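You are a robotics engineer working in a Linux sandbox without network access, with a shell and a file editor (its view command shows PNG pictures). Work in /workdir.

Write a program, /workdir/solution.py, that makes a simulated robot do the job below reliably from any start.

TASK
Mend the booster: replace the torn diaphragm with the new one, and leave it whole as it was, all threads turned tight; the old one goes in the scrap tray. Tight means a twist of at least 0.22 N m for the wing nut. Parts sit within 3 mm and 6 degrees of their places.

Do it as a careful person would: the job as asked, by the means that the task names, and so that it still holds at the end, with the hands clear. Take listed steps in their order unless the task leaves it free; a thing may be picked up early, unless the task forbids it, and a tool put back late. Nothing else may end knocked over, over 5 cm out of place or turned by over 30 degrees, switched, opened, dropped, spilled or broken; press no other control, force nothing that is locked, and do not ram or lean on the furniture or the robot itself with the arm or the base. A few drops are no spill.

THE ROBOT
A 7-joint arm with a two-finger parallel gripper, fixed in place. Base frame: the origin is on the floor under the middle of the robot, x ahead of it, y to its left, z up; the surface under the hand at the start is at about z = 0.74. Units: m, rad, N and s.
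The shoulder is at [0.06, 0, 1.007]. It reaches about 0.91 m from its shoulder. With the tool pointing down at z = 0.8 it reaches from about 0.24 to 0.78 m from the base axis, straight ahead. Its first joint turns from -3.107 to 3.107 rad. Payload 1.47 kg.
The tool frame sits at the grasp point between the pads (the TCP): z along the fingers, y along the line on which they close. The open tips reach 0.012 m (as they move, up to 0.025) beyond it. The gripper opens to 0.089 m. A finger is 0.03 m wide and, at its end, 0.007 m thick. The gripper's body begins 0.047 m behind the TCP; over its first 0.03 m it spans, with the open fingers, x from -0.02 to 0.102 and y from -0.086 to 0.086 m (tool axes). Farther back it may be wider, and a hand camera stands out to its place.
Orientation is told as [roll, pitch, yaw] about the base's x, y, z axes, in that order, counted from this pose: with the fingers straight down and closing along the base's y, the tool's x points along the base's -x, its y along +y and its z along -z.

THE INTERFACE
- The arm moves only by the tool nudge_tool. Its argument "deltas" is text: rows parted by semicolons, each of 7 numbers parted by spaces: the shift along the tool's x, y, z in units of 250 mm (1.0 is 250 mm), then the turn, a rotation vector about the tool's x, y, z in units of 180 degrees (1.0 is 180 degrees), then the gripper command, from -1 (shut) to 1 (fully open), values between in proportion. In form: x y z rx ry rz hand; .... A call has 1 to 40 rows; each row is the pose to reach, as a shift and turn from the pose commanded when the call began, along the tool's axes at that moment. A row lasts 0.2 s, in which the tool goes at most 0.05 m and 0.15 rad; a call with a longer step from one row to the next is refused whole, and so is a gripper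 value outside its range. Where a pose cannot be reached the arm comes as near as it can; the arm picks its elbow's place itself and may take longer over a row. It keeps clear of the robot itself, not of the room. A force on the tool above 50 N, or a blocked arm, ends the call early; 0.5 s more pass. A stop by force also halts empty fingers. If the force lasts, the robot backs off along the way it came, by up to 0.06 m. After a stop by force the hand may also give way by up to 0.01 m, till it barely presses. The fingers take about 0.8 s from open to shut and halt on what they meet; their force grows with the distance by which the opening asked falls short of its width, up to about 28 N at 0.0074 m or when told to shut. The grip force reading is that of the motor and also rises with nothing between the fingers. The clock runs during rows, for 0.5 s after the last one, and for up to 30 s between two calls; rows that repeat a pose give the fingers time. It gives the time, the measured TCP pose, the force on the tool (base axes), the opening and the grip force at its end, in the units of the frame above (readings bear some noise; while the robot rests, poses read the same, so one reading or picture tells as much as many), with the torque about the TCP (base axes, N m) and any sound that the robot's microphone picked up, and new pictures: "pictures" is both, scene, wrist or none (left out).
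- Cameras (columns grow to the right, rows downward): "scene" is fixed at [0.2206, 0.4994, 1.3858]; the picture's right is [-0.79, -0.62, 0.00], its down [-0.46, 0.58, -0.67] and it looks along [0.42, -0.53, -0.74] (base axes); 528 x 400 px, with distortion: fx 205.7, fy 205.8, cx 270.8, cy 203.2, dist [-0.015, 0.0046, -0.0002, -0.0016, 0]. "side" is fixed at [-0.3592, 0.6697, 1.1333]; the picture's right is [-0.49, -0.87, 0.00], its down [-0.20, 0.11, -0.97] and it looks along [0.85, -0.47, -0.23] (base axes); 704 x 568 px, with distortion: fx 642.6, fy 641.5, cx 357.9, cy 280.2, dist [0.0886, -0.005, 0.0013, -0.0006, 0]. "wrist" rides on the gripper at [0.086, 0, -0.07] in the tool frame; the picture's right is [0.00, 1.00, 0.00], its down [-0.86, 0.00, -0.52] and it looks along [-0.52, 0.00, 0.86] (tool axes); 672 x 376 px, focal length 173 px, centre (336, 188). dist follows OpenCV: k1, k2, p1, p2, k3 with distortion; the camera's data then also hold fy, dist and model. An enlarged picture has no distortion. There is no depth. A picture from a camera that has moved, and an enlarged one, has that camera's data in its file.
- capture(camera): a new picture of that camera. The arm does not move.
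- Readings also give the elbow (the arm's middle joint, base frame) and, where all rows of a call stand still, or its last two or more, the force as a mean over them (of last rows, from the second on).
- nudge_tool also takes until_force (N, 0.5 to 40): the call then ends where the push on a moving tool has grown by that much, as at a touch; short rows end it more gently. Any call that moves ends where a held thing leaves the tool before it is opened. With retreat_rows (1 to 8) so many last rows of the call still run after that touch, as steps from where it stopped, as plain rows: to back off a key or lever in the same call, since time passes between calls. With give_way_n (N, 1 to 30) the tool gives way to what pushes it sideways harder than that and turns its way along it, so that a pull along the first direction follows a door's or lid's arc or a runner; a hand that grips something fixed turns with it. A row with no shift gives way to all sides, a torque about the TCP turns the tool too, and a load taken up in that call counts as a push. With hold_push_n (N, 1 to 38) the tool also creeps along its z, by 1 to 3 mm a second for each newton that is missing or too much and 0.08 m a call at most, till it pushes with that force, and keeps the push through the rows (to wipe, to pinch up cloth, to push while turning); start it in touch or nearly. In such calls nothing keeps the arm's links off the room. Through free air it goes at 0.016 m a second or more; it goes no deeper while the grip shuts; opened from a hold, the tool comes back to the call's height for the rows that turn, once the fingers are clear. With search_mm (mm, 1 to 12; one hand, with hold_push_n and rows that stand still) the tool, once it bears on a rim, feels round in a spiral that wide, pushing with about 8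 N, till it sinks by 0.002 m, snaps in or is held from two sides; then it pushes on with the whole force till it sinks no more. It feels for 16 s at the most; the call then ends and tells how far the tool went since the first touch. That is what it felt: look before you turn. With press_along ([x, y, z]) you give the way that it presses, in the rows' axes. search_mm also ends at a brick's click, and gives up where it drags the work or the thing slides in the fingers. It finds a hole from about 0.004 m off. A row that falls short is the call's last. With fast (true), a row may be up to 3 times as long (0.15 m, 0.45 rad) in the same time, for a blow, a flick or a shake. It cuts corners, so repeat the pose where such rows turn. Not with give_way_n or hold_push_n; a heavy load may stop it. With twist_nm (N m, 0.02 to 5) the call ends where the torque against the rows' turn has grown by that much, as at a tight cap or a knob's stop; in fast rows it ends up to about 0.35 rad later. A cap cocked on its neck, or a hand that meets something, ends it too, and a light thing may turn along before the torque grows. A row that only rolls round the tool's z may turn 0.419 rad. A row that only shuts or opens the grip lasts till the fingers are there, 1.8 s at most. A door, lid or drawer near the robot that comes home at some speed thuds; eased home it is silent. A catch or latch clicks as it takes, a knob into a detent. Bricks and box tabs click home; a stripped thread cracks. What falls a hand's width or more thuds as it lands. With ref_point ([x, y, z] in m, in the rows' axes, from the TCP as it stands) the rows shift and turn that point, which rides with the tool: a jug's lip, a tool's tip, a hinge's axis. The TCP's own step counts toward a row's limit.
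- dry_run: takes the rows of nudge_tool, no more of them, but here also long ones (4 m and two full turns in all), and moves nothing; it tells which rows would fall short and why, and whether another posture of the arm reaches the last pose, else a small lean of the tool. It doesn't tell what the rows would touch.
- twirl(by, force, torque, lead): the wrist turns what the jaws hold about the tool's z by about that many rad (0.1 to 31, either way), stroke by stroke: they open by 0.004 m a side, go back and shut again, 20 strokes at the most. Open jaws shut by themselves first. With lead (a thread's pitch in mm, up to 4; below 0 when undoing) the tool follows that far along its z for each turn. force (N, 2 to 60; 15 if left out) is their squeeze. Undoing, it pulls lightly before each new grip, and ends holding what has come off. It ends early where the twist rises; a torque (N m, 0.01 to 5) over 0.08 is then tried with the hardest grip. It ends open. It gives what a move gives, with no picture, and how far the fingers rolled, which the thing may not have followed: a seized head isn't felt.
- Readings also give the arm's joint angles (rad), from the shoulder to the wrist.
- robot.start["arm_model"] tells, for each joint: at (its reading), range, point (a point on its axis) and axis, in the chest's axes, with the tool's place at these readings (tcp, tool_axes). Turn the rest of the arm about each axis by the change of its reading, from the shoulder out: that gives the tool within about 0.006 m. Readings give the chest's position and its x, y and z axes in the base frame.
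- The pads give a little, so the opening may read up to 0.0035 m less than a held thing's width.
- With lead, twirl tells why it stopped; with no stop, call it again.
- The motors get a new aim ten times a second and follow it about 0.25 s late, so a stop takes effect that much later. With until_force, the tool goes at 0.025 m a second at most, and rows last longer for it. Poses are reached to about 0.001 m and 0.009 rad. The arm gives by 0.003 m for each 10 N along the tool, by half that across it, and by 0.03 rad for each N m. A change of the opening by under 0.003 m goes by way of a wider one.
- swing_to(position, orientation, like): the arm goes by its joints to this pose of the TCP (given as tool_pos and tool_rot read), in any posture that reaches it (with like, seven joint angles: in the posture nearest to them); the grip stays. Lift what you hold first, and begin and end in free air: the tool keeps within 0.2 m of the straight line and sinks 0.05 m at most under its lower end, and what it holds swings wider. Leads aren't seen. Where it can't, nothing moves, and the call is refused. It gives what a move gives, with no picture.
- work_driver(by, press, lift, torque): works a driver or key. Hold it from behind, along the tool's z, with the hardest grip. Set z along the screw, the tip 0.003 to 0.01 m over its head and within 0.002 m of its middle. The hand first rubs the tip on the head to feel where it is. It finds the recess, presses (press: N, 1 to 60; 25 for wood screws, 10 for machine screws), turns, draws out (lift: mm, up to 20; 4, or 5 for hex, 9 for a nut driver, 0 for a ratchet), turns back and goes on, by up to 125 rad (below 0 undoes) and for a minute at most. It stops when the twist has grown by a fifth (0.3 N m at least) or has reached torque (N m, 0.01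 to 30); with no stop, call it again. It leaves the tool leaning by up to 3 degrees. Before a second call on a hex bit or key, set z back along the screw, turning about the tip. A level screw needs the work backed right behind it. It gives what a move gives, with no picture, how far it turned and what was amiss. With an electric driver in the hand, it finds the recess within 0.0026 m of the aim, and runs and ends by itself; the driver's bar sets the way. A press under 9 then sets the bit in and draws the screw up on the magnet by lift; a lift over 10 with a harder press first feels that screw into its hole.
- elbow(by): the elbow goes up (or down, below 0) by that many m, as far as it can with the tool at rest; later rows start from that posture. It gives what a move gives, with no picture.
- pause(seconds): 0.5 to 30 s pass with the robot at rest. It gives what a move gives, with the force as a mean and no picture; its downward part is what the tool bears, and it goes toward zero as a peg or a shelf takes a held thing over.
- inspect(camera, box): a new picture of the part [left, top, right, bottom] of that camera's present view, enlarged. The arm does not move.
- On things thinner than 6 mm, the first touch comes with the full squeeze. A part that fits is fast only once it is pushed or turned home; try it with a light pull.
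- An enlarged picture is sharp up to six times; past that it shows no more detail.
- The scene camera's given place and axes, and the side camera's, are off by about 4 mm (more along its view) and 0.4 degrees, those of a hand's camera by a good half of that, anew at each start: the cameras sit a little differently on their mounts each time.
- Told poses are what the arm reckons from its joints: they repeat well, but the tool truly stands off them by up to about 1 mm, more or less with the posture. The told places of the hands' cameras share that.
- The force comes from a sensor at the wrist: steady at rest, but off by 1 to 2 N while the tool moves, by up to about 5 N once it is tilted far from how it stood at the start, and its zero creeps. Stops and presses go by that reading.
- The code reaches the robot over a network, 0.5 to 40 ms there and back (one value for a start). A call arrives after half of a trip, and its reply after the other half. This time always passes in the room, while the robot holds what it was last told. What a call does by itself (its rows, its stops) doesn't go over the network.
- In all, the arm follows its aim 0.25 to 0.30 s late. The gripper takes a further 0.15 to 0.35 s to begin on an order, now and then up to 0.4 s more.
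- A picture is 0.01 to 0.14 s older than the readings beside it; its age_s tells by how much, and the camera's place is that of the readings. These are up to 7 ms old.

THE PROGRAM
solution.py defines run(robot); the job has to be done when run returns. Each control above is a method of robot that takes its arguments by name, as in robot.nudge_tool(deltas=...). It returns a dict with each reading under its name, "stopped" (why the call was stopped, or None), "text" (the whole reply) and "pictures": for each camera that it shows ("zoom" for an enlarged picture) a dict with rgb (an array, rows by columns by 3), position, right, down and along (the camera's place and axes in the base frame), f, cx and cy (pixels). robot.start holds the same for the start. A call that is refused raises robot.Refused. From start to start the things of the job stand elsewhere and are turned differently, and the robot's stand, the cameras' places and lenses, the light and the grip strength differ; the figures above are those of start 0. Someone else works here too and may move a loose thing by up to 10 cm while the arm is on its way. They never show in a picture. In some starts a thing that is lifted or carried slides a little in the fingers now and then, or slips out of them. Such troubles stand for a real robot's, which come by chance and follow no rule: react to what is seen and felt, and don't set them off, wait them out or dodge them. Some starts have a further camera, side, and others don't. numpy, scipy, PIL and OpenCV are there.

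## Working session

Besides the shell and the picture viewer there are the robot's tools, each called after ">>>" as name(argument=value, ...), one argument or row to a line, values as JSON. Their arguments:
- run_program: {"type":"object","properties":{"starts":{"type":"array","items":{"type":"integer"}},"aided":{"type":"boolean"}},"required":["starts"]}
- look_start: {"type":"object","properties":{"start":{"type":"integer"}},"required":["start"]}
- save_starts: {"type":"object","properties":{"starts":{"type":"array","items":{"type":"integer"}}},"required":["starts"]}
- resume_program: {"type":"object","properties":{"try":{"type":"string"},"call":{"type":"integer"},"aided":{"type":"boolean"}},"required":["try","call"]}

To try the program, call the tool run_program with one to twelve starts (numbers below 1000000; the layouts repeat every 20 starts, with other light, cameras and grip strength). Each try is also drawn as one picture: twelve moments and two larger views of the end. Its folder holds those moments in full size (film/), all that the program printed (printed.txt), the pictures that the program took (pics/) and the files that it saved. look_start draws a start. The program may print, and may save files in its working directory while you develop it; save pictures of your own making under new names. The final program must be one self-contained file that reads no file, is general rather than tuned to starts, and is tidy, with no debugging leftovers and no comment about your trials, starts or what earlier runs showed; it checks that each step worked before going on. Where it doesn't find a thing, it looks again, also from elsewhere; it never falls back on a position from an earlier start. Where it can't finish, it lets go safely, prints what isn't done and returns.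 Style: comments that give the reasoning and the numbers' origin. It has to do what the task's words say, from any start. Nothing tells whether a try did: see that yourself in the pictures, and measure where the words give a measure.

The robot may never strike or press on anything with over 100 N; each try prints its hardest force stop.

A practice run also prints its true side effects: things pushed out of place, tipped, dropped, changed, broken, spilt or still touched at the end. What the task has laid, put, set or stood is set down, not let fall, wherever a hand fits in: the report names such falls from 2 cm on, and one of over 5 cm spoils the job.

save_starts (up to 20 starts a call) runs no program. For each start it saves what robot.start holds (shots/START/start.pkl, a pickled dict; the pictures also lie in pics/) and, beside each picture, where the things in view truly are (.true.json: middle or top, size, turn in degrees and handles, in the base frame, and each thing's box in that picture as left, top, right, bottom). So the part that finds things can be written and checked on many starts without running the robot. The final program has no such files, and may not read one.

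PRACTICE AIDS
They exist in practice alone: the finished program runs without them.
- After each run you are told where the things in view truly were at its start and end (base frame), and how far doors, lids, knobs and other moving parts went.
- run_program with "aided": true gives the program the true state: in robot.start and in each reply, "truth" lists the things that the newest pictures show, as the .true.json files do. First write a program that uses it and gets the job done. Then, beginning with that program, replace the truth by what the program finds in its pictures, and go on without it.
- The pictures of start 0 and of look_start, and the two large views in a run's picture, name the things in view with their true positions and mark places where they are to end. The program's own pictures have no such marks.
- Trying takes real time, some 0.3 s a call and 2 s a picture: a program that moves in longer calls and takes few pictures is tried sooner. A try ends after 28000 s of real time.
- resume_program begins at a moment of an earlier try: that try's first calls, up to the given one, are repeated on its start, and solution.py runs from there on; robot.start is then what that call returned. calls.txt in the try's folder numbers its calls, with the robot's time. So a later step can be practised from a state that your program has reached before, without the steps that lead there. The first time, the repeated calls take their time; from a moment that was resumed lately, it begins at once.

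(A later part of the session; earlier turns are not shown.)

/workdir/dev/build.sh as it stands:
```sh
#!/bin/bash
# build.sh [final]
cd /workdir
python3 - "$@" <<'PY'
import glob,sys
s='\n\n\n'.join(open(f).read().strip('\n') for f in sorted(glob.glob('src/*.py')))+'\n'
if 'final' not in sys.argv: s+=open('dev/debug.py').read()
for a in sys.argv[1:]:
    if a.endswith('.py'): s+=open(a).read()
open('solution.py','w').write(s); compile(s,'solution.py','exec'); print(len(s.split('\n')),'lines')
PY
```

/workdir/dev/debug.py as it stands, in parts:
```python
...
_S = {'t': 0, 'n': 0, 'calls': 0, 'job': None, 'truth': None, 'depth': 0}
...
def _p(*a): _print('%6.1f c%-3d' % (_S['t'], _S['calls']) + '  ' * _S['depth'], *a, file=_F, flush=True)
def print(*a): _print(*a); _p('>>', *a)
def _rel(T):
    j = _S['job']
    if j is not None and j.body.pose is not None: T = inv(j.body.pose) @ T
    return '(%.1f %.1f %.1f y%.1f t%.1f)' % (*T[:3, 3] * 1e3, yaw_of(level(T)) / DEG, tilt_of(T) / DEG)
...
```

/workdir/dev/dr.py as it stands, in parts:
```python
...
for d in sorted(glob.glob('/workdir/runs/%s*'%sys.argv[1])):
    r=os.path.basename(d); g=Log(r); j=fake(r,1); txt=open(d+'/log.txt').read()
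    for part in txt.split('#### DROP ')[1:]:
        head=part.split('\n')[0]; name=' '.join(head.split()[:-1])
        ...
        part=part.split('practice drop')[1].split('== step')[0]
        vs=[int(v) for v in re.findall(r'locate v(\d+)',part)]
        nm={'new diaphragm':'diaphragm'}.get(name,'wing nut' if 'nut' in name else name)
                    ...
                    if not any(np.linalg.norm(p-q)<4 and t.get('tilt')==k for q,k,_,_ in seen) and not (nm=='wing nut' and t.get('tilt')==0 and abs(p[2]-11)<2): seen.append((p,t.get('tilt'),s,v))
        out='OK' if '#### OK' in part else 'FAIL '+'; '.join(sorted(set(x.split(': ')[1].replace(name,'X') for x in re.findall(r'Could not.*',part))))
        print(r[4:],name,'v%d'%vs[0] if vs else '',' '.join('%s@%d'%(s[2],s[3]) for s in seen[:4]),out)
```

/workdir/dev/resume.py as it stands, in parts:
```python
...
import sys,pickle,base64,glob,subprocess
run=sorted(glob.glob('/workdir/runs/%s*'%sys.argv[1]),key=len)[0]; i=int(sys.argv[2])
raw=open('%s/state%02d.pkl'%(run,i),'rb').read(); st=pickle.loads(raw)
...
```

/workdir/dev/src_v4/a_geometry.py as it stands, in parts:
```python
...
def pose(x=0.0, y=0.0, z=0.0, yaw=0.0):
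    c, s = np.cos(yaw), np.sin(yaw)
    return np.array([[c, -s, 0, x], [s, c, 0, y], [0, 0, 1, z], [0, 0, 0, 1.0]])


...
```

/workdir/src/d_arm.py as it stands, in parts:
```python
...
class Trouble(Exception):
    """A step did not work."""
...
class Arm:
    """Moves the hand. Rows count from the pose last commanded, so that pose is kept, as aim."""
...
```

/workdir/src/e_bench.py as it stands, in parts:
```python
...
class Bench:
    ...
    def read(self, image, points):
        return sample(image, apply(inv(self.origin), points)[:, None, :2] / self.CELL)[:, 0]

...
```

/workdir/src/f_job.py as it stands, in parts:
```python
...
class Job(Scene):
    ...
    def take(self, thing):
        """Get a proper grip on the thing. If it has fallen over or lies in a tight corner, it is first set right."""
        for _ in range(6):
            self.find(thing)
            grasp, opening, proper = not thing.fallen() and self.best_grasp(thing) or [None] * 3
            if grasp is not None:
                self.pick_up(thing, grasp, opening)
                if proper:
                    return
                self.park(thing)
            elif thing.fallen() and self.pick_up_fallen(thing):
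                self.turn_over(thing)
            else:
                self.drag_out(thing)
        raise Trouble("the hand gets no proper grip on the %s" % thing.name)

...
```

```bash
cd /workdir; cat > dev/slips.py <<'EOF'

# practice: open the fingers at a random moment of a carry, within the real job
_H = dict(t0=None, done=set(), rng=None, name=None)
_send = Arm.send
def _send2(a, rows, **o):
    j = _S['job']
    if _H['t0'] is not None and a.load and j.held and not o:
        k = int(max(_H['t0'] - _S['t'], 0) / 0.2)
        if k < len(rows) - 1 and a.pose[2, 3] > 0:
            _H['t0'] = None; w = a.load + 0.014; a.load = None
            rows = rows[:k] + [(T, w) for T, _ in (rows[k:] + rows[-1:] * 3)[:3]]
            _send(a, rows); _p('#### DROP', j.held.name, 'from', _rel(a.pose))
            raise Trouble('practice drop')
    return _send(a, rows, **o)
Arm.send = _send2
_lift = Job.lift
def _lift2(j, thing):
    if _H['rng'] is None: _H['rng'] = np.random.default_rng(int(abs(_S['start']['tool_pos'][1]) * 1e6) + SEED)
    _H['t0'] = None
    if _H['name'] not in _H['done'] and not j.setbacks:
        _H['done'].add(_H['name'])
        if _H['rng'].uniform() < CHANCE.get(thing.name.split()[-1], 0.5): _H['t0'] = _S['t'] + _H['rng'].uniform(2.0, 6.0)
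    _lift(j, thing)
Job.lift = _lift2
_steps5 = Job.steps
def _st5(self):
    def named(n, f):
        def g():
            _H['name'] = n
            if _S.get('lost', 0) >= 2 or self.setbacks > 4: self.setbacks = 9; raise Trouble('given up')
            try: f()
            except Trouble as e:
                _S['lost'] = _S.get('lost', 0) + ('nowhere' in str(e)); raise
            _S['lost'] = 0; _H['t0'] = None
            if self.setbacks: _p('#### OK')
        return g
    return [(n, named(n, f)) for n, f in _steps5(self)][:LAST - _S.get('first', 0)]
Job.steps = _st5
EOF
cat > /tmp/plan.py <<'EOF'

SEED = 1
CHANCE = dict(nut=0.3, bar=0.7)
LAST = 12
EOF
cat > dev/sl.py <<'EOF'
# sl.py RUN : outcome of each practice drop
import re,sys,glob
for d in sorted(glob.glob('/workdir/runs/%s*'%sys.argv[1])):
    txt=open(d+'/log.txt').read(); r=d.split('_')[-1]
    for part in txt.split('#### DROP ')[1:]:
        head=part.split('\n')[0]; part=part.split('== step')[0]
        tr=[]
        for t in re.findall(r'recognise.* truth (.+)',part):
            t=re.sub(r'\s+',' ',t).replace('.','').replace('[ ','[')
            if t not in tr: tr.append(t)
        acts=re.findall(r'c\d+ +(pick_up_fallen|turn_over|drag_out|park)',part); v=re.findall(r'locate v(\d+)',part)
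        why=[x.split(': ',1)[1] for x in re.findall(r'Could not.*',part)][1:]
        print(r,re.sub(r' y.*','',head),'v%s-%s'%(v[0],v[-1]) if v else '','|',' > '.join(tr[:3]),'|',''.join({'pick_up_fallen':'f','turn_over':'T','drag_out':'D','park':'p'}[a] for a in acts),'OK' if '#### OK' in part else 'FAIL',why or '')
EOF
dev/build.sh /tmp/plan.py dev/slips.py
```

```text
1988 lines
```

>>> run_program(
  starts=[0,1,2,3,4,5,6,7],
  aided=true,
)

```text
start 0: the program ran to its end; ended at 5167 s after 1344 calls; force stops 0; side effects: none; picture: runs/028_start0/film.png
truly, at the start (base frame, m): diaphragm middle [0.189, 0.36, 0.749], turned 89.0 degrees; valve plate middle [0.364, 0.364, 0.837], turned -45.0 degrees; pump head middle [0.364, 0.364, 0.86], turned -45.0 degrees; clamp bar middle [0.364, 0.364, 0.881], turned -45.0 degrees; wing nut middle [0.339, 0.39, 0.897], turned -45.0 degrees; wing nut middle [0.39, 0.339, 0.897], turned -45.0 degrees; torn diaphragm middle [0.364, 0.364, 0.821], turned -45.0 degrees; scrap top [0.541, 0.202, 0.744], turned -45.0 degrees
truly, at the end (base frame, m): diaphragm middle [0.189, 0.36, 0.749], turned 89.0 degrees; valve plate middle [0.364, 0.364, 0.837], turned -45.0 degrees; pump head middle [0.364, 0.364, 0.86], turned -44.0 degrees; clamp bar middle [0.364, 0.364, 0.881], turned -45.0 degrees; wing nut middle [0.298, 0.334, 0.747], turned 169.0 degrees; wing nut middle [0.39, 0.339, 0.897], turned -45.0 degrees; torn diaphragm middle [0.364, 0.364, 0.821], turned -45.0 degrees; scrap top [0.541, 0.202, 0.744], turned -45.0 degrees; scrap tray middle [0.541, 0.202, 0.752], turned -45.0 degrees; leaflet middle [0.613, 0.52, 0.873], turned -57.0 degrees
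Could not take off the first wing nut: practice drop
Could not take off the first wing nut: the hand gets no proper grip on the first wing nut
Could not take off the first wing nut: the hand gets no proper grip on the first wing nut
Could not take off the first wing nut: the hand gets no proper grip on the first wing nut
Could not take off the first wing nut: the hand gets no proper grip on the first wing nut
Could not take off the first wing nut: given up
Not done: take off the first wing nut; take off the second wing nut; take off the clamp bar; take off the pump head; take off the valve plate; put the torn diaphragm in the tray; put on the new diaphragm; put on the valve plate; put on the pump head; put on the clamp bar; screw on the first wing nut
cpu 2850

start 1: the program ran to its end; ended at 1317 s after 585 calls; force stops 0; side effects: none; picture: runs/028_start1/film.png
truly, at the start (base frame, m): diaphragm middle [0.472, 0.302, 0.749], turned -118.0 degrees; valve plate middle [0.435, 0.435, 0.837], turned -45.0 degrees; pump head middle [0.435, 0.435, 0.86], turned -45.0 degrees; clamp bar middle [0.435, 0.435, 0.881], turned -45.0 degrees; wing nut middle [0.409, 0.46, 0.897], turned -45.0 degrees; wing nut middle [0.46, 0.41, 0.897], turned -45.0 degrees; torn diaphragm middle [0.435, 0.435, 0.821], turned -45.0 degrees; scrap top [0.612, 0.272, 0.744], turned -45.0 degrees; scrap tray middle [0.612, 0.272, 0.752], turned -45.0 degrees
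truly, at the end (base frame, m): diaphragm middle [0.435, 0.435, 0.821], turned 75.0 degrees; valve plate middle [0.435, 0.435, 0.837], turned 135.0 degrees; pump head middle [0.436, 0.435, 0.86], turned -45.0 degrees; clamp bar middle [0.435, 0.435, 0.881], turned 135.0 degrees; wing nut middle [0.409, 0.46, 0.897], turned -37.0 degrees; wing nut middle [0.348, 0.521, 0.751], turned 135.0 degrees; torn diaphragm middle [0.612, 0.273, 0.753], turned 178.0 degrees; scrap top [0.612, 0.272, 0.744], turned -45.0 degrees; leaflet middle [0.585, 0.708, 0.873], turned -54.0 degrees; scrap tray middle [0.612, 0.272, 0.752], turned -45.0 degrees
Could not take off the first wing nut: practice drop
Could not take off the first wing nut: the part slipped out of the fingers
Could not take off the clamp bar: practice drop
Could not take off the pump head: the part slipped out of the fingers
Could not put on the valve plate: practice drop
Could not screw on the first wing nut: the first wing nut is no longer where it was
The booster is mended.
cpu 293

start 2: the program ran to its end; ended at 1487 s after 595 calls; force stops 0; side effects: none; picture: runs/028_start2/film.png
truly, at the start (base frame, m): diaphragm middle [0.174, 0.466, 0.749], turned 103.0 degrees; valve plate middle [0.399, 0.4, 0.837], turned -45.0 degrees; pump head middle [0.399, 0.4, 0.86], turned -45.0 degrees; clamp bar middle [0.399, 0.4, 0.881], turned -45.0 degrees; wing nut middle [0.374, 0.425, 0.897], turned -45.0 degrees; wing nut middle [0.425, 0.374, 0.897], turned -45.0 degrees; torn diaphragm middle [0.399, 0.4, 0.821], turned -45.0 degrees; scrap top [0.576, 0.237, 0.744], turned -45.0 degrees; scrap tray middle [0.576, 0.237, 0.752], turned -45.0 degrees
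truly, at the end (base frame, m): diaphragm middle [0.399, 0.4, 0.821], turned 75.0 degrees; valve plate middle [0.4, 0.4, 0.837], turned -45.0 degrees; pump head middle [0.4, 0.4, 0.86], turned -45.0 degrees; clamp bar middle [0.399, 0.399, 0.881], turned 135.0 degrees; wing nut middle [0.374, 0.425, 0.897], turned 161.0 degrees; wing nut middle [0.37, 0.285, 0.751], turned -46.0 degrees; torn diaphragm middle [0.575, 0.237, 0.753], turned 178.0 degrees; scrap top [0.576, 0.237, 0.744], turned -45.0 degrees; leaflet middle [0.532, 0.636, 0.873], turned -42.0 degrees; scrap tray middle [0.576, 0.237, 0.752], turned -45.0 degrees
Could not take off the first wing nut: practice drop
Could not take off the second wing nut: practice drop
Could not take off the second wing nut: the second wing nut is no longer where it was
Could not take off the clamp bar: practice drop
Could not put on the clamp bar: practice drop
Could not put on the clamp bar: the part slipped out of the fingers
Could not put on the clamp bar: the part slipped out of the fingers
The booster is mended.
cpu 453

start 3: the program ran to its end; ended at 1096 s after 342 calls; force stops 0; side effects: dp head on the floor; picture: runs/028_start3/film.png
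truly, at the start (base frame, m): diaphragm middle [0.43, -0.089, 0.749], turned 148.0 degrees; valve plate middle [0.565, -0.1, 0.837], turned -90.0 degrees; pump head middle [0.565, -0.1, 0.86], turned -90.0 degrees; clamp bar middle [0.565, -0.1, 0.881], turned -90.0 degrees; wing nut middle [0.565, -0.064, 0.897], turned -90.0 degrees; wing nut middle [0.565, -0.136, 0.897], turned -90.0 degrees; torn diaphragm middle [0.565, -0.1, 0.821], turned -90.0 degrees; scrap top [0.575, -0.34, 0.744], turned -90.0 degrees; scrap tray middle [0.575, -0.34, 0.752], turned -90.0 degrees
truly, at the end (base frame, m): 
Could not take off the second wing nut: practice drop
Could not take off the clamp bar: practice drop
Could not take off the pump head: practice drop
Could not take off the pump head: the pump head is nowhere to be seen
Could not take off the pump head: the pump head is nowhere to be seen
Could not take off the pump head: given up
Not done: take off the pump head; take off the valve plate; put the torn diaphragm in the tray; put on the new diaphragm; put on the valve plate; put on the pump head; put on the clamp bar; screw on the first wing nut
cpu 477

start 4: the program ran to its end; ended at 866 s after 272 calls; force stops 0; side effects: dp head on the floor; picture: runs/028_start4/film.png
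truly, at the start (base frame, m): diaphragm middle [0.506, -0.147, 0.749], turned 69.0 degrees; valve plate middle [0.615, -0.1, 0.837], turned -90.0 degrees; pump head middle [0.615, -0.1, 0.86], turned -90.0 degrees; clamp bar middle [0.615, -0.1, 0.881], turned -90.0 degrees; wing nut middle [0.615, -0.064, 0.897], turned -90.0 degrees; wing nut middle [0.615, -0.136, 0.897], turned -90.0 degrees; torn diaphragm middle [0.615, -0.1, 0.821], turned -90.0 degrees; scrap top [0.625, -0.34, 0.744], turned -90.0 degrees
truly, at the end (base frame, m): diaphragm middle [0.506, -0.147, 0.749], turned 69.0 degrees; valve plate middle [0.614, -0.101, 0.837], turned -90.0 degrees; pump head middle [0.388, -0.481, 0.02], turned 177.0 degrees; clamp bar middle [0.556, 0.061, 0.745], turned 90.0 degrees; wing nut middle [0.515, -0.04, 0.751], turned -90.0 degrees; wing nut middle [0.616, 0.02, 0.751], turned 90.0 degrees; torn diaphragm middle [0.615, -0.1, 0.821], turned -90.0 degrees; scrap top [0.625, -0.34, 0.744], turned -90.0 degrees; scrap tray middle [0.625, -0.34, 0.752], turned -90.0 degrees; red plug middle [0.495, -0.572, 0.746], turned 0.0 degrees; black plug middle [0.565, -0.582, 0.746], turned 0.0 degrees; yellow plug middle [0.53, -0.672, 0.746], turned 0.0 degrees
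Could not take off the clamp bar: practice drop
Could not take off the pump head: practice drop
Could not take off the pump head: the pump head is nowhere to be seen
Could not take off the pump head: the pump head is nowhere to be seen
Could not take off the pump head: given up
Not done: take off the pump head; take off the valve plate; put the torn diaphragm in the tray; put on the new diaphragm; put on the valve plate; put on the pump head; put on the clamp bar; screw on the first wing nut
cpu 368

start 5: the program ran to its end; ended at 1945 s after 550 calls; force stops 0; side effects: dp bar on the floor; picture: runs/028_start5/film.png
truly, at the start (base frame, m): diaphragm middle [0.323, 0.216, 0.749], turned -42.0 degrees; valve plate middle [0.435, 0.294, 0.837], turned -45.0 degrees; pump head middle [0.435, 0.294, 0.86], turned -45.0 degrees; clamp bar middle [0.435, 0.294, 0.881], turned -45.0 degrees; wing nut middle [0.409, 0.319, 0.897], turned -45.0 degrees; wing nut middle [0.46, 0.268, 0.897], turned -45.0 degrees; torn diaphragm middle [0.435, 0.294, 0.821], turned -45.0 degrees; scrap top [0.612, 0.131, 0.744], turned -45.0 degrees; red plug middle [0.684, -0.125, 0.746], turned 45.0 degrees; scrap tray middle [0.612, 0.131, 0.752], turned -45.0 degrees
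truly, at the end (base frame, m): diaphragm middle [0.323, 0.216, 0.749], turned -42.0 degrees; valve plate middle [0.435, 0.293, 0.837], turned -45.0 degrees; pump head middle [0.435, 0.293, 0.86], turned -45.0 degrees; clamp bar middle [0.514, 0.277, 0.01], turned 66.0 degrees; wing nut middle [0.407, 0.18, 0.751], turned -45.0 degrees; wing nut middle [0.35, 0.379, 0.751], turned 153.0 degrees; torn diaphragm middle [0.435, 0.294, 0.821], turned -45.0 degrees; scrap top [0.612, 0.131, 0.744], turned -45.0 degrees
Could not take off the second wing nut: practice drop
Could not take off the second wing nut: the part slipped out of the fingers
Could not take off the clamp bar: practice drop
Could not take off the clamp bar: the fingers missed the fallen clamp bar
Could not take off the clamp bar: the fingers missed the clamp bar
Could not take off the clamp bar: the fingers missed the fallen clamp bar
Could not take off the clamp bar: the fingers missed the fallen clamp bar
Could not take off the clamp bar: given up
Not done: take off the clamp bar; take off the pump head; take off the valve plate; put the torn diaphragm in the tray; put on the new diaphragm; put on the valve plate; put on the pump head; put on the clamp bar; screw on the first wing nut
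cpu 996

start 6: the program ran to its end; ended at 842 s after 423 calls; force stops 0; side effects: none; picture: runs/028_start6/film.png
truly, at the start (base frame, m): diaphragm middle [0.36, 0.49, 0.749], turned 108.0 degrees; valve plate middle [0.435, 0.293, 0.837], turned -45.0 degrees; pump head middle [0.435, 0.293, 0.86], turned -45.0 degrees; clamp bar middle [0.435, 0.293, 0.881], turned -45.0 degrees; wing nut middle [0.409, 0.319, 0.897], turned -45.0 degrees; wing nut middle [0.46, 0.268, 0.897], turned -45.0 degrees; torn diaphragm middle [0.435, 0.293, 0.821], turned -45.0 degrees; scrap top [0.612, 0.131, 0.744], turned -45.0 degrees
truly, at the end (base frame, m): diaphragm middle [0.435, 0.294, 0.821], turned -45.0 degrees; valve plate middle [0.435, 0.294, 0.837], turned -45.0 degrees; pump head middle [0.434, 0.294, 0.86], turned -45.0 degrees; clamp bar middle [0.435, 0.294, 0.881], turned 135.0 degrees; wing nut middle [0.409, 0.319, 0.897], turned -30.0 degrees; wing nut middle [0.408, 0.179, 0.751], turned -45.0 degrees; torn diaphragm middle [0.61, 0.131, 0.753], turned 0.0 degrees; scrap top [0.612, 0.131, 0.744], turned -45.0 degrees; scrap tray middle [0.612, 0.131, 0.752], turned -45.0 degrees; leaflet middle [0.751, 0.443, 0.873], turned -46.0 degrees
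Could not take off the clamp bar: practice drop
Could not put the torn diaphragm in the tray: practice drop
Could not put the torn diaphragm in the tray: the part slipped out of the fingers
Could not screw on the first wing nut: practice drop
The booster is mended.
cpu 79

start 7: the program ran to its end; ended at 961 s after 421 calls; force stops 0; side effects: none; picture: runs/028_start7/film.png
truly, at the start (base frame, m): diaphragm middle [0.439, 0.258, 0.749], turned -125.0 degrees; valve plate middle [0.364, 0.364, 0.837], turned -45.0 degrees; pump head middle [0.364, 0.364, 0.86], turned -45.0 degrees; clamp bar middle [0.364, 0.364, 0.881], turned -45.0 degrees; wing nut middle [0.339, 0.39, 0.897], turned -45.0 degrees; wing nut middle [0.39, 0.339, 0.897], turned -45.0 degrees; torn diaphragm middle [0.364, 0.364, 0.821], turned -45.0 degrees; scrap top [0.541, 0.202, 0.744], turned -45.0 degrees; scrap tray middle [0.541, 0.202, 0.752], turned -45.0 degrees; leaflet middle [0.597, 0.409, 0.873], turned -43.0 degrees
truly, at the end (base frame, m): diaphragm middle [0.439, 0.258, 0.749], turned -126.0 degrees; valve plate middle [0.364, 0.364, 0.837], turned -45.0 degrees; pump head middle [0.364, 0.364, 0.86], turned -45.0 degrees; clamp bar middle [0.364, 0.365, 0.881], turned -45.0 degrees; wing nut middle [0.251, 0.337, 0.751], turned 136.0 degrees; wing nut middle [0.303, 0.274, 0.747], turned -51.0 degrees; torn diaphragm middle [0.364, 0.364, 0.821], turned -45.0 degrees; scrap top [0.541, 0.202, 0.744], turned -45.0 degrees; scrap tray middle [0.541, 0.202, 0.752], turned -45.0 degrees; leaflet middle [0.597, 0.409, 0.873], turned -43.0 degrees
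Could not take off the first wing nut: practice drop
Could not take off the second wing nut: practice drop
Could not take off the second wing nut: the part slipped out of the fingers
Could not take off the second wing nut: the part slipped out of the fingers
Could not take off the second wing nut: the part slipped out of the fingers
Could not take off the second wing nut: the hand gets no proper grip on the second wing nut
Could not take off the second wing nut: given up
Not done: take off the second wing nut; take off the clamp bar; take off the pump head; take off the valve plate; put the torn diaphragm in the tray; put on the new diaphragm; put on the valve plate; put on the pump head; put on the clamp bar; screw on the first wing nut
cpu 127
```

```bash
cd /workdir; python3 dev/sl.py 028
```

```text
start0 first wing nut from (-22.9 -12.1 209.9 v11-532 | [-15 -68 7] t117 [37 1 157] t0 > [-19 -67 7] t90 [37 1 157] t0 > [-18 -68 7] t90 [37 1 157] t0 | fDfDfDfDfDfDfDfDfDfDfDfDfDfDfDfDfDfDfDfDfDfDfDfD FAIL ['the hand gets no proper grip on the first wing nut', 'the hand gets no proper grip on the first wing nut', 'the hand gets no proper grip on the first wing nut', 'the hand gets no proper grip on the first wing nut', 'given up']
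start1 first wing nut from (-59.8 -99.9 210.2 v11-22 | [-135 -72 8] t117 [34 1 158] t0 > [-27 -115 8] t117 [34 1 158] t0 | fTfTp OK ['the part slipped out of the fingers']
start1 clamp bar from (23.9 -81.2 209.7 v30-65 | [-17 -139 11] t90 > [55 -170 11] t90 | fTfTp OK 
start1 valve plate from (-92.1 8.0 208.0 v91-100 | [-1 1 98] t0 | fT OK 
start2 first wing nut from (-59.6 -100.0 210.1 v11-14 |  | p OK 
start2 second wing nut from (51.1 -62.8 210.3 v17-76 | [-61 -101 10] t0 [77 -137 10] t180 > [-61 -101 10] t0 [72 -107 10] t0 | fTp OK ['the second wing nut is no longer where it was']
start2 clamp bar from (-39.7 0.1 210.5 v80-90 | [116 54 4] t0 | p OK 
start2 clamp bar from (-140.6 -0.2 187.0 v126-138 | [-174 -81 4] t0 |  OK ['the part slipped out of the fingers', 'the part slipped out of the fingers']
start3 second wing nut from (-94.4 0.5 210.1 v15-23 | [61 -100 11] t0 [-192 2 7] t117 | fTp OK 
start3 clamp bar from (-55.5 -45.6 208.9 v27-39 | [-86 -64 5] t180 | pp OK 
start3 pump head from (40.7 -30.2 232.0 v43-91 | [-0 -0 120] t0 |  FAIL ['the pump head is nowhere to be seen', 'the pump head is nowhere to be seen', 'given up']
start4 clamp bar from (-0.6 -0.3 210.3 v20-23 |  | p OK 
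start4 pump head from (34.6 -35.2 231.6 v27-74 | [381 -225 -719] t134 |  FAIL ['the pump head is nowhere to be seen', 'the pump head is nowhere to be seen', 'given up']
start5 second wing nut from (-119.7 0.2 210.5 v15-71 | [61 -100 12] t0 [-186 -10 8] t117 > [61 -100 12] t0 [-111 -79 8] t90 > [61 -100 12] t0 [-129 -43 12] t0 | fTfp OK ['the part slipped out of the fingers']
start5 clamp bar from (-20.3 -7.4 210.7 v75-190 | [68 45 -729] t90 | fff FAIL ['the fingers missed the fallen clamp bar', 'the fingers missed the clamp bar', 'the fingers missed the fallen clamp bar', 'the fingers missed the fallen clamp bar', 'given up']
start6 clamp bar from (-39.7 0.5 209.8 v20-29 | [-63 -175 5] t0 | p OK 
start6 torn diaphragm from (0.3 -0.0 214.8 v42-49 |  |  OK ['the part slipped out of the fingers']
start6 first wing nut from (-37.1 -0.4 192.8 v76-81 |  |  OK 
start7 first wing nut from (-60.4 -99.7 210.3 v12-21 | [-100 -189 7] t90 [36 1 157] t0 > [17 -119 11] t0 [36 1 157] t0 | fTp OK 
start7 second wing nut from (41.6 -21.2 210.3 v24-73 | [-60 -99 11] t0 [125 58 7] t117 > [-60 -99 11] t0 [48 -122 7] t90 > [-60 -99 11] t0 [90 -119 7] t90 | fTffTDfTfTDfTDfTDfDfDfDfDfD FAIL ['the part slipped out of the fingers', 'the part slipped out of the fingers', 'the part slipped out of the fingers', 'the hand gets no proper grip on the second wing nut', 'given up']
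```

```bash
cd /workdir; grep -v "locate" runs/028_start0/log.txt | sed -n '/#### DROP/,$p' | head -70 | cut -c1-210
```

```text
 151.1 c62      #### DROP first wing nut from (-22.9 -12.1 209.9 y-14.7 t0.1)
 151.1 c62  >> Could not take off the first wing nut: practice drop
 151.1 c62  let_go 
 153.4 c64  take_off first wing nut
 153.4 c64    find first wing nut
 156.6 c66      recognise first wing nut (-22.9 -12.0 0.0 y44.9 t0.0)   ->  (-5.7 -13.7 0.0 y108.8 t0.0) mid[ -6. -14.  11.] q0.00 truth [-15. -68.   7.] t117 [ 37.   1. 157.] t0
 175.3 c70      recognise first wing nut (-36.0 -0.0 146.0 y0.0 t0.0)   ->  (-59.6 -1.6 148.3 y83.9 t64.4) mid[-50.  -2. 153.] q0.35 truth [-15. -68.   7.] t117 [ 37.   1. 157.] t0
 180.1 c72      recognise first wing nut (-36.0 -0.0 154.0 y0.0 t0.0)   ->  (-43.4 2.7 139.4 y20.2 t10.2) mid[-42.   2. 150.] q0.00 truth [-15. -68.   7.] t117 [ 37.   1. 157.] t0
 191.9 c74      patches v15 [(6, [-14.0, -65.0])]
 201.4 c78        elbow 0.14 -> 0.01 tool moved [ 0.28  0.42 -0.1  -0.   -0.   -0.  ]
 201.4 c79      recognise first wing nut (-13.5 -64.5 0.0 y44.9 t0.0)   ->  (-21.9 -62.8 11.9 y43.9 t117.3) mid[-15. -70.   7.] q0.51 truth [-15. -68.   7.] t117 [ 37.   1. 157.] t0
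 206.6 c81      recognise first wing nut (-6.5 -27.3 0.0 y165.8 t0.0)   ->  (6.3 -25.0 0.0 y171.0 t0.0) mid[  6. -25.  11.] q0.00 truth [-15. -68.   7.] t117 [ 37.   1. 157.] t0
 210.8 c83      recognise first wing nut (-12.3 24.3 0.0 y29.7 t0.0)   ->  (10.9 21.2 0.0 y28.0 t0.0) mid[11. 21. 11.] q0.00 truth [-15. -68.   7.] t117 [ 37.   1. 157.] t0
 219.2 c87      recognise first wing nut (-23.6 -60.3 0.0 y17.6 t0.0)   ->  (-21.9 -61.4 13.4 y46.8 t113.3) mid[-15. -68.   9.] q0.59 truth [-15. -68.   7.] t117 [ 37.   1. 157.] t0
 242.3 c91      recognise first wing nut (46.6 44.0 0.0 y-63.0 t0.0)   ->  (64.9 48.0 10.5 y-51.8 t118.4) mid[58. 42.  5.] q0.41 truth [-15. -68.   7.] t117 [ 37.   1. 157.] t0
 246.7 c93      recognise first wing nut (66.7 -6.2 0.0 y3.3 t0.0)   ->  (73.4 -18.1 7.9 y-71.0 t92.0) mid[ 63. -18.   8.] q0.00 truth [-15. -68.   7.] t117 [ 37.   1. 157.] t0
 251.1 c95      patches v25 []
 255.3 c97      recognise first wing nut (-56.6 42.4 0.0 y41.3 t0.0)   ->  (-57.7 42.3 0.0 y41.6 t0.0) mid[-58.  42.  11.] q0.00 truth [-15. -68.   7.] t117 [ 37.   1. 157.] t0
 271.7 c100     recognise first wing nut (61.3 -18.2 0.0 y139.1 t0.0)   ->  (73.7 -34.9 7.9 y-61.1 t92.0) mid[ 63. -37.   8.] q0.00 truth [-15. -68.   7.] t117 [ 37.   1. 157.] t0
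 279.1 c103     recognise first wing nut (-111.0 -136.0 0.0 y30.0 t0.0)   ->  (-108.7 -130.1 21.3 y166.0 t180.0) mid[-109. -130.   11.] q0.00 truth [-15. -68.   7.] t117 [ 37.   1. 157.] t0
 310.3 c108     recognise first wing nut (72.8 -58.4 0.0 y-85.4 t0.0)   ->  (64.6 -48.7 10.1 y-132.5 t115.3) mid[ 58. -42.   6.] q0.41 truth [-15. -68.   7.] t117 [ 37.   1. 157.] t0
 314.9 c110     recognise first wing nut (-136.9 -127.7 0.0 y-179.7 t0.0)   ->  (-145.9 -129.7 0.0 y-80.1 t0.0) mid[-146. -130.   11.] q0.00 truth [-15. -68.   7.] t117 [ 37.   1. 157.] t0
 321.9 c113     recognise first wing nut (104.3 -83.3 0.0 y125.1 t0.0)   ->  (100.1 -66.8 0.0 y177.5 t0.0) mid[100. -67.  11.] q0.00 truth [-15. -68.   7.] t117 [ 37.   1. 157.] t0
 329.5 c116     patches v33 [(5, [-19.0, -68.0])]
 358.0 c121     recognise first wing nut (54.6 -44.2 0.0 y36.9 t0.0)   ->  (63.8 -48.0 10.3 y-118.2 t125.7) mid[ 57. -43.   4.] q0.38 truth [-15. -68.   7.] t117 [ 37.   1. 157.] t0
 377.9 c125     recognise first wing nut (-56.8 -41.6 0.0 y42.0 t0.0)   ->  (-65.8 -47.7 12.0 y136.9 t118.7) mid[-59. -41.   7.] q0.37 truth [-15. -68.   7.] t117 [ 37.   1. 157.] t0
 382.4 c127     patches v38 [(1, [-99.0, -105.0]), (4, [-19.0, -69.0])]
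 399.7 c131     recognise first wing nut (-21.0 -69.0 0.0 y44.9 t0.0)   ->  (-22.0 -61.4 13.4 y47.3 t113.7) mid[-15. -68.   9.] q0.56 truth [-15. -68.   7.] t117 [ 37.   1. 157.] t0
 404.1 c133     recognise first wing nut (-99.0 -105.0 0.0 y44.9 t0.0)   ->  (-94.2 -121.6 11.3 y-94.1 t116.0) mid[-104. -121.    7.] q0.00 truth [-15. -68.   7.] t117 [ 37.   1. 157.] t0
 429.6 c138     recognise first wing nut (55.6 41.5 0.0 y37.0 t0.0)   ->  (64.3 48.3 9.7 y-47.7 t115.6) mid[57. 42.  5.] q0.37 truth [-15. -68.   7.] t117 [ 37.   1. 157.] t0
 440.4 c140     recognise first wing nut (81.2 -24.4 0.0 y58.8 t0.0)   ->  (68.7 -27.5 21.3 y21.8 t180.0) mid[ 69. -27.  11.] q0.00 truth [-15. -68.   7.] t117 [ 37.   1. 157.] t0
 448.0 c143     recognise first wing nut (-79.8 -23.9 0.0 y135.8 t0.0)   ->  (-67.2 -25.2 21.3 y0.0 t180.0) mid[-67. -25.  11.] q0.00 truth [-15. -68.   7.] t117 [ 37.   1. 157.] t0
 470.3 c148     recognise first wing nut (44.1 -34.3 0.0 y6.8 t0.0)   ->  (64.3 -47.9 11.4 y-125.3 t122.8) mid[ 57. -42.   6.] q0.46 truth [-15. -68.   7.] t117 [ 37.   1. 157.] t0
 474.9 c150     patches v48 []
 486.1 c152     recognise first wing nut (-105.6 -209.9 0.0 y46.6 t0.0)   ->  (-101.0 -221.3 8.8 y10.6 t127.9) mid[-102. -230.    2.] q0.00 truth [-15. -68.   7.] t117 [ 37.   1. 157.] t0
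 495.2 c154     patches v50 [(5, [-19.0, -65.0])]
 512.1 c157     patches v51 [(39, [236.0, -213.0]), (6, [168.0, -63.0]), (1, [75.0, -15.0])]
 515.4 c159     recognise first wing nut (168.0 -63.0 0.0 y44.9 t0.0)   ->  (181.2 -70.4 0.0 y-0.3 t0.0) mid[181. -70.  11.] q0.00 truth [-15. -68.   7.] t117 [ 37.   1. 157.] t0
 519.8 c161     recognise first wing nut (75.0 -15.0 0.0 y44.9 t0.0)   ->  (68.1 -29.1 21.3 y21.8 t180.0) mid[ 68. -29.  11.] q0.00 truth [-15. -68.   7.] t117 [ 37.   1. 157.] t0
 538.9 c165     recognise first wing nut (223.5 -214.5 0.0 y44.9 t0.0)   ->  (261.8 -211.0 8.3 y-67.2 t114.6) mid[ 254. -217.    4.] q0.35 truth [-15. -68.   7.] t117 [ 37.   1. 157.] t0
 553.7 c167     patches v56 [(9, [-18.0, -69.0])]
 553.7 c167   pick_up_fallen first wing nut
 553.7 c167   drag_out first wing nut
 580.9 c172     touch_down 0.7879 -> False (-19.6 -78.3 37.0 y29.9 t15.2) F[ 0.4 -0.1  2.5] Tz-0.01 w0.0 j7 -1.35 el 0.01
 583.8 c174   find first wing nut
 592.2 c178     recognise first wing nut (-15.7 -67.5 0.0 y44.9 t0.0)   ->  (-22.0 -61.7 13.1 y46.6 t113.6) mid[-15. -69.   9.] q0.57 truth [-15. -68.   7.] t117 [ 37.   1. 157.] t0
 615.5 c182     recognise first wing nut (-36.0 -0.0 146.0 y0.0 t0.0)   ->  (-59.9 -1.5 148.9 y93.6 t64.4) mid[-50.  -2. 153.] q0.36 truth [-15. -68.   7.] t117 [ 37.   1. 157.] t0
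 620.5 c184     recognise first wing nut (-36.0 -0.0 154.0 y0.0 t0.0)   ->  (-43.8 3.6 147.0 y21.8 t8.1) mid[-44.   2. 158.] q0.00 truth [-15. -68.   7.] t117 [ 37.   1. 157.] t0
 634.7 c186     patches v62 [(5, [-19.0, -68.0])]
 640.8 c190     recognise first wing nut (-19.5 -67.5 0.0 y44.9 t0.0)   ->  (-22.0 -61.7 13.5 y47.3 t113.7) mid[-15. -69.   9.] q0.57 truth [-15. -68.   7.] t117 [ 37.   1. 157.] t0
 647.3 c192     recognise first wing nut (7.6 -25.4 0.0 y7.6 t0.0)   ->  (-3.9 -47.5 11.3 y-131.7 t116.0) mid[-11. -41.   7.] q0.00 truth [-15. -68.   7.] t117 [ 37.   1. 157.] t0
 651.9 c194     recognise first wing nut (-6.3 -26.2 0.0 y174.0 t0.0)   ->  (1.7 -24.1 0.0 y169.6 t0.0) mid[  2. -24.  11.] q0.00 truth [-15. -68.   7.] t117 [ 37.   1. 157.] t0
 668.8 c197     recognise first wing nut (68.1 28.0 0.0 y61.9 t0.0)   ->  (57.2 41.4 0.0 y45.3 t0.0) mid[57. 41. 11.] q0.00 truth [-15. -68.   7.] t117 [ 37.   1. 157.] t0
 702.9 c201     recognise first wing nut (51.9 28.3 0.0 y163.6 t0.0)   ->  (64.6 47.9 9.7 y-48.7 t116.0) mid[58. 41.  5.] q0.39 truth [-15. -68.   7.] t117 [ 37.   1. 157.] t0
 724.8 c205     recognise first wing nut (-57.0 -41.8 0.0 y44.9 t0.0)   ->  (-65.5 -47.5 11.2 y128.9 t117.6) mid[-58. -41.   6.] q0.39 truth [-15. -68.   7.] t117 [ 37.   1. 157.] t0
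 729.7 c207     patches v72 [(1, [225.0, -207.0]), (6, [264.0, -207.0]), (7, [-15.0, -66.0])]
 749.9 c211     recognise first wing nut (264.0 -207.0 0.0 y44.9 t0.0)   ->  (299.4 -221.4 11.7 y173.0 t109.6) mid[ 299. -211.    8.] q0.32 truth [-15. -68.   7.] t117 [ 37.   1. 157.] t0
 754.7 c213     recognise first wing nut (225.0 -207.0 0.0 y44.9 t0.0)   ->  (216.4 -229.3 16.0 y-151.8 t146.7) mid[ 212. -226.    7.] q0.00 truth [-15. -68.   7.] t117 [ 37.   1. 157.] t0
 791.5 c218     recognise first wing nut (-56.4 41.3 0.0 y149.9 t0.0)   ->  (-58.4 42.5 11.5 y-164.5 t151.7) mid[-54.  45.   2.] q0.38 truth [-15. -68.   7.] t117 [ 37.   1. 157.] t0
 813.8 c222     recognise first wing nut (55.9 41.5 0.0 y31.8 t0.0)   ->  (64.5 48.3 10.5 y-48.2 t115.2) mid[57. 42.  6.] q0.41 truth [-15. -68.   7.] t117 [ 37.   1. 157.] t0
 827.1 c224     recognise first wing nut (111.5 -27.2 0.0 y59.8 t0.0)   ->  (76.8 -42.8 7.9 y157.5 t92.0) mid[ 84. -35.   8.] q0.00 truth [-15. -68.   7.] t117 [ 37.   1. 157.] t0
 829.7 c226     recognise first wing nut (107.6 -36.4 0.0 y-107.0 t0.0)   ->  (119.1 -67.0 7.9 y-150.7 t92.0) mid[117. -57.   8.] q0.00 truth [-15. -68.   7.] t117 [ 37.   1. 157.] t0
 837.6 c229     recognise first wing nut (-137.9 -126.5 0.0 y-175.3 t0.0)   ->  (-124.4 -113.9 21.3 y-45.0 t180.0) mid[-124. -114.   11.] q0.00 truth [-15. -68.   7.] t117 [ 37.   1. 157.] t0
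 847.1 c231     patches v83 [(5, [-19.0, -68.0])]
 854.0 c235     recognise first wing nut (-6.7 -63.8 0.0 y167.4 t0.0)   ->  (-22.2 -61.3 14.2 y48.3 t112.7) mid[-15. -68.  10.] q0.60 truth [-15. -68.   7.] t117 [ 37.   1. 157.] t0
 874.0 c239     recognise first wing nut (-25.0 -60.6 0.0 y27.4 t0.0)   ->  (-21.7 -61.6 13.1 y45.8 t113.4) mid[-15. -69.   9.] q0.55 truth [-15. -68.   7.] t117 [ 37.   1. 157.] t0
 893.6 c243     recognise first wing nut (6.9 -61.4 0.0 y159.0 t0.0)   ->  (-22.2 -61.5 13.5 y49.2 t113.1) mid[-15. -68.   9.] q0.60 truth [-15. -68.   7.] t117 [ 37.   1. 157.] t0
 904.6 c245     patches v90 [(2, [-96.0, -108.0]), (3, [-21.0, -69.0])]
 907.8 c247     recognise first wing nut (-96.0 -108.0 0.0 y44.9 t0.0)   ->  (-96.2 -118.8 11.3 y-86.3 t116.0) mid[-106. -119.    7.] q0.00 truth [-15. -68.   7.] t117 [ 37.   1. 157.] t0
 922.5 c250     recognise first wing nut (80.7 -24.6 0.0 y58.3 t0.0)   ->  (68.3 -28.6 21.3 y90.0 t180.0) mid[ 68. -29.  11.] q0.00 truth [-15. -68.   7.] t117 [ 37.   1. 157.] t0
```

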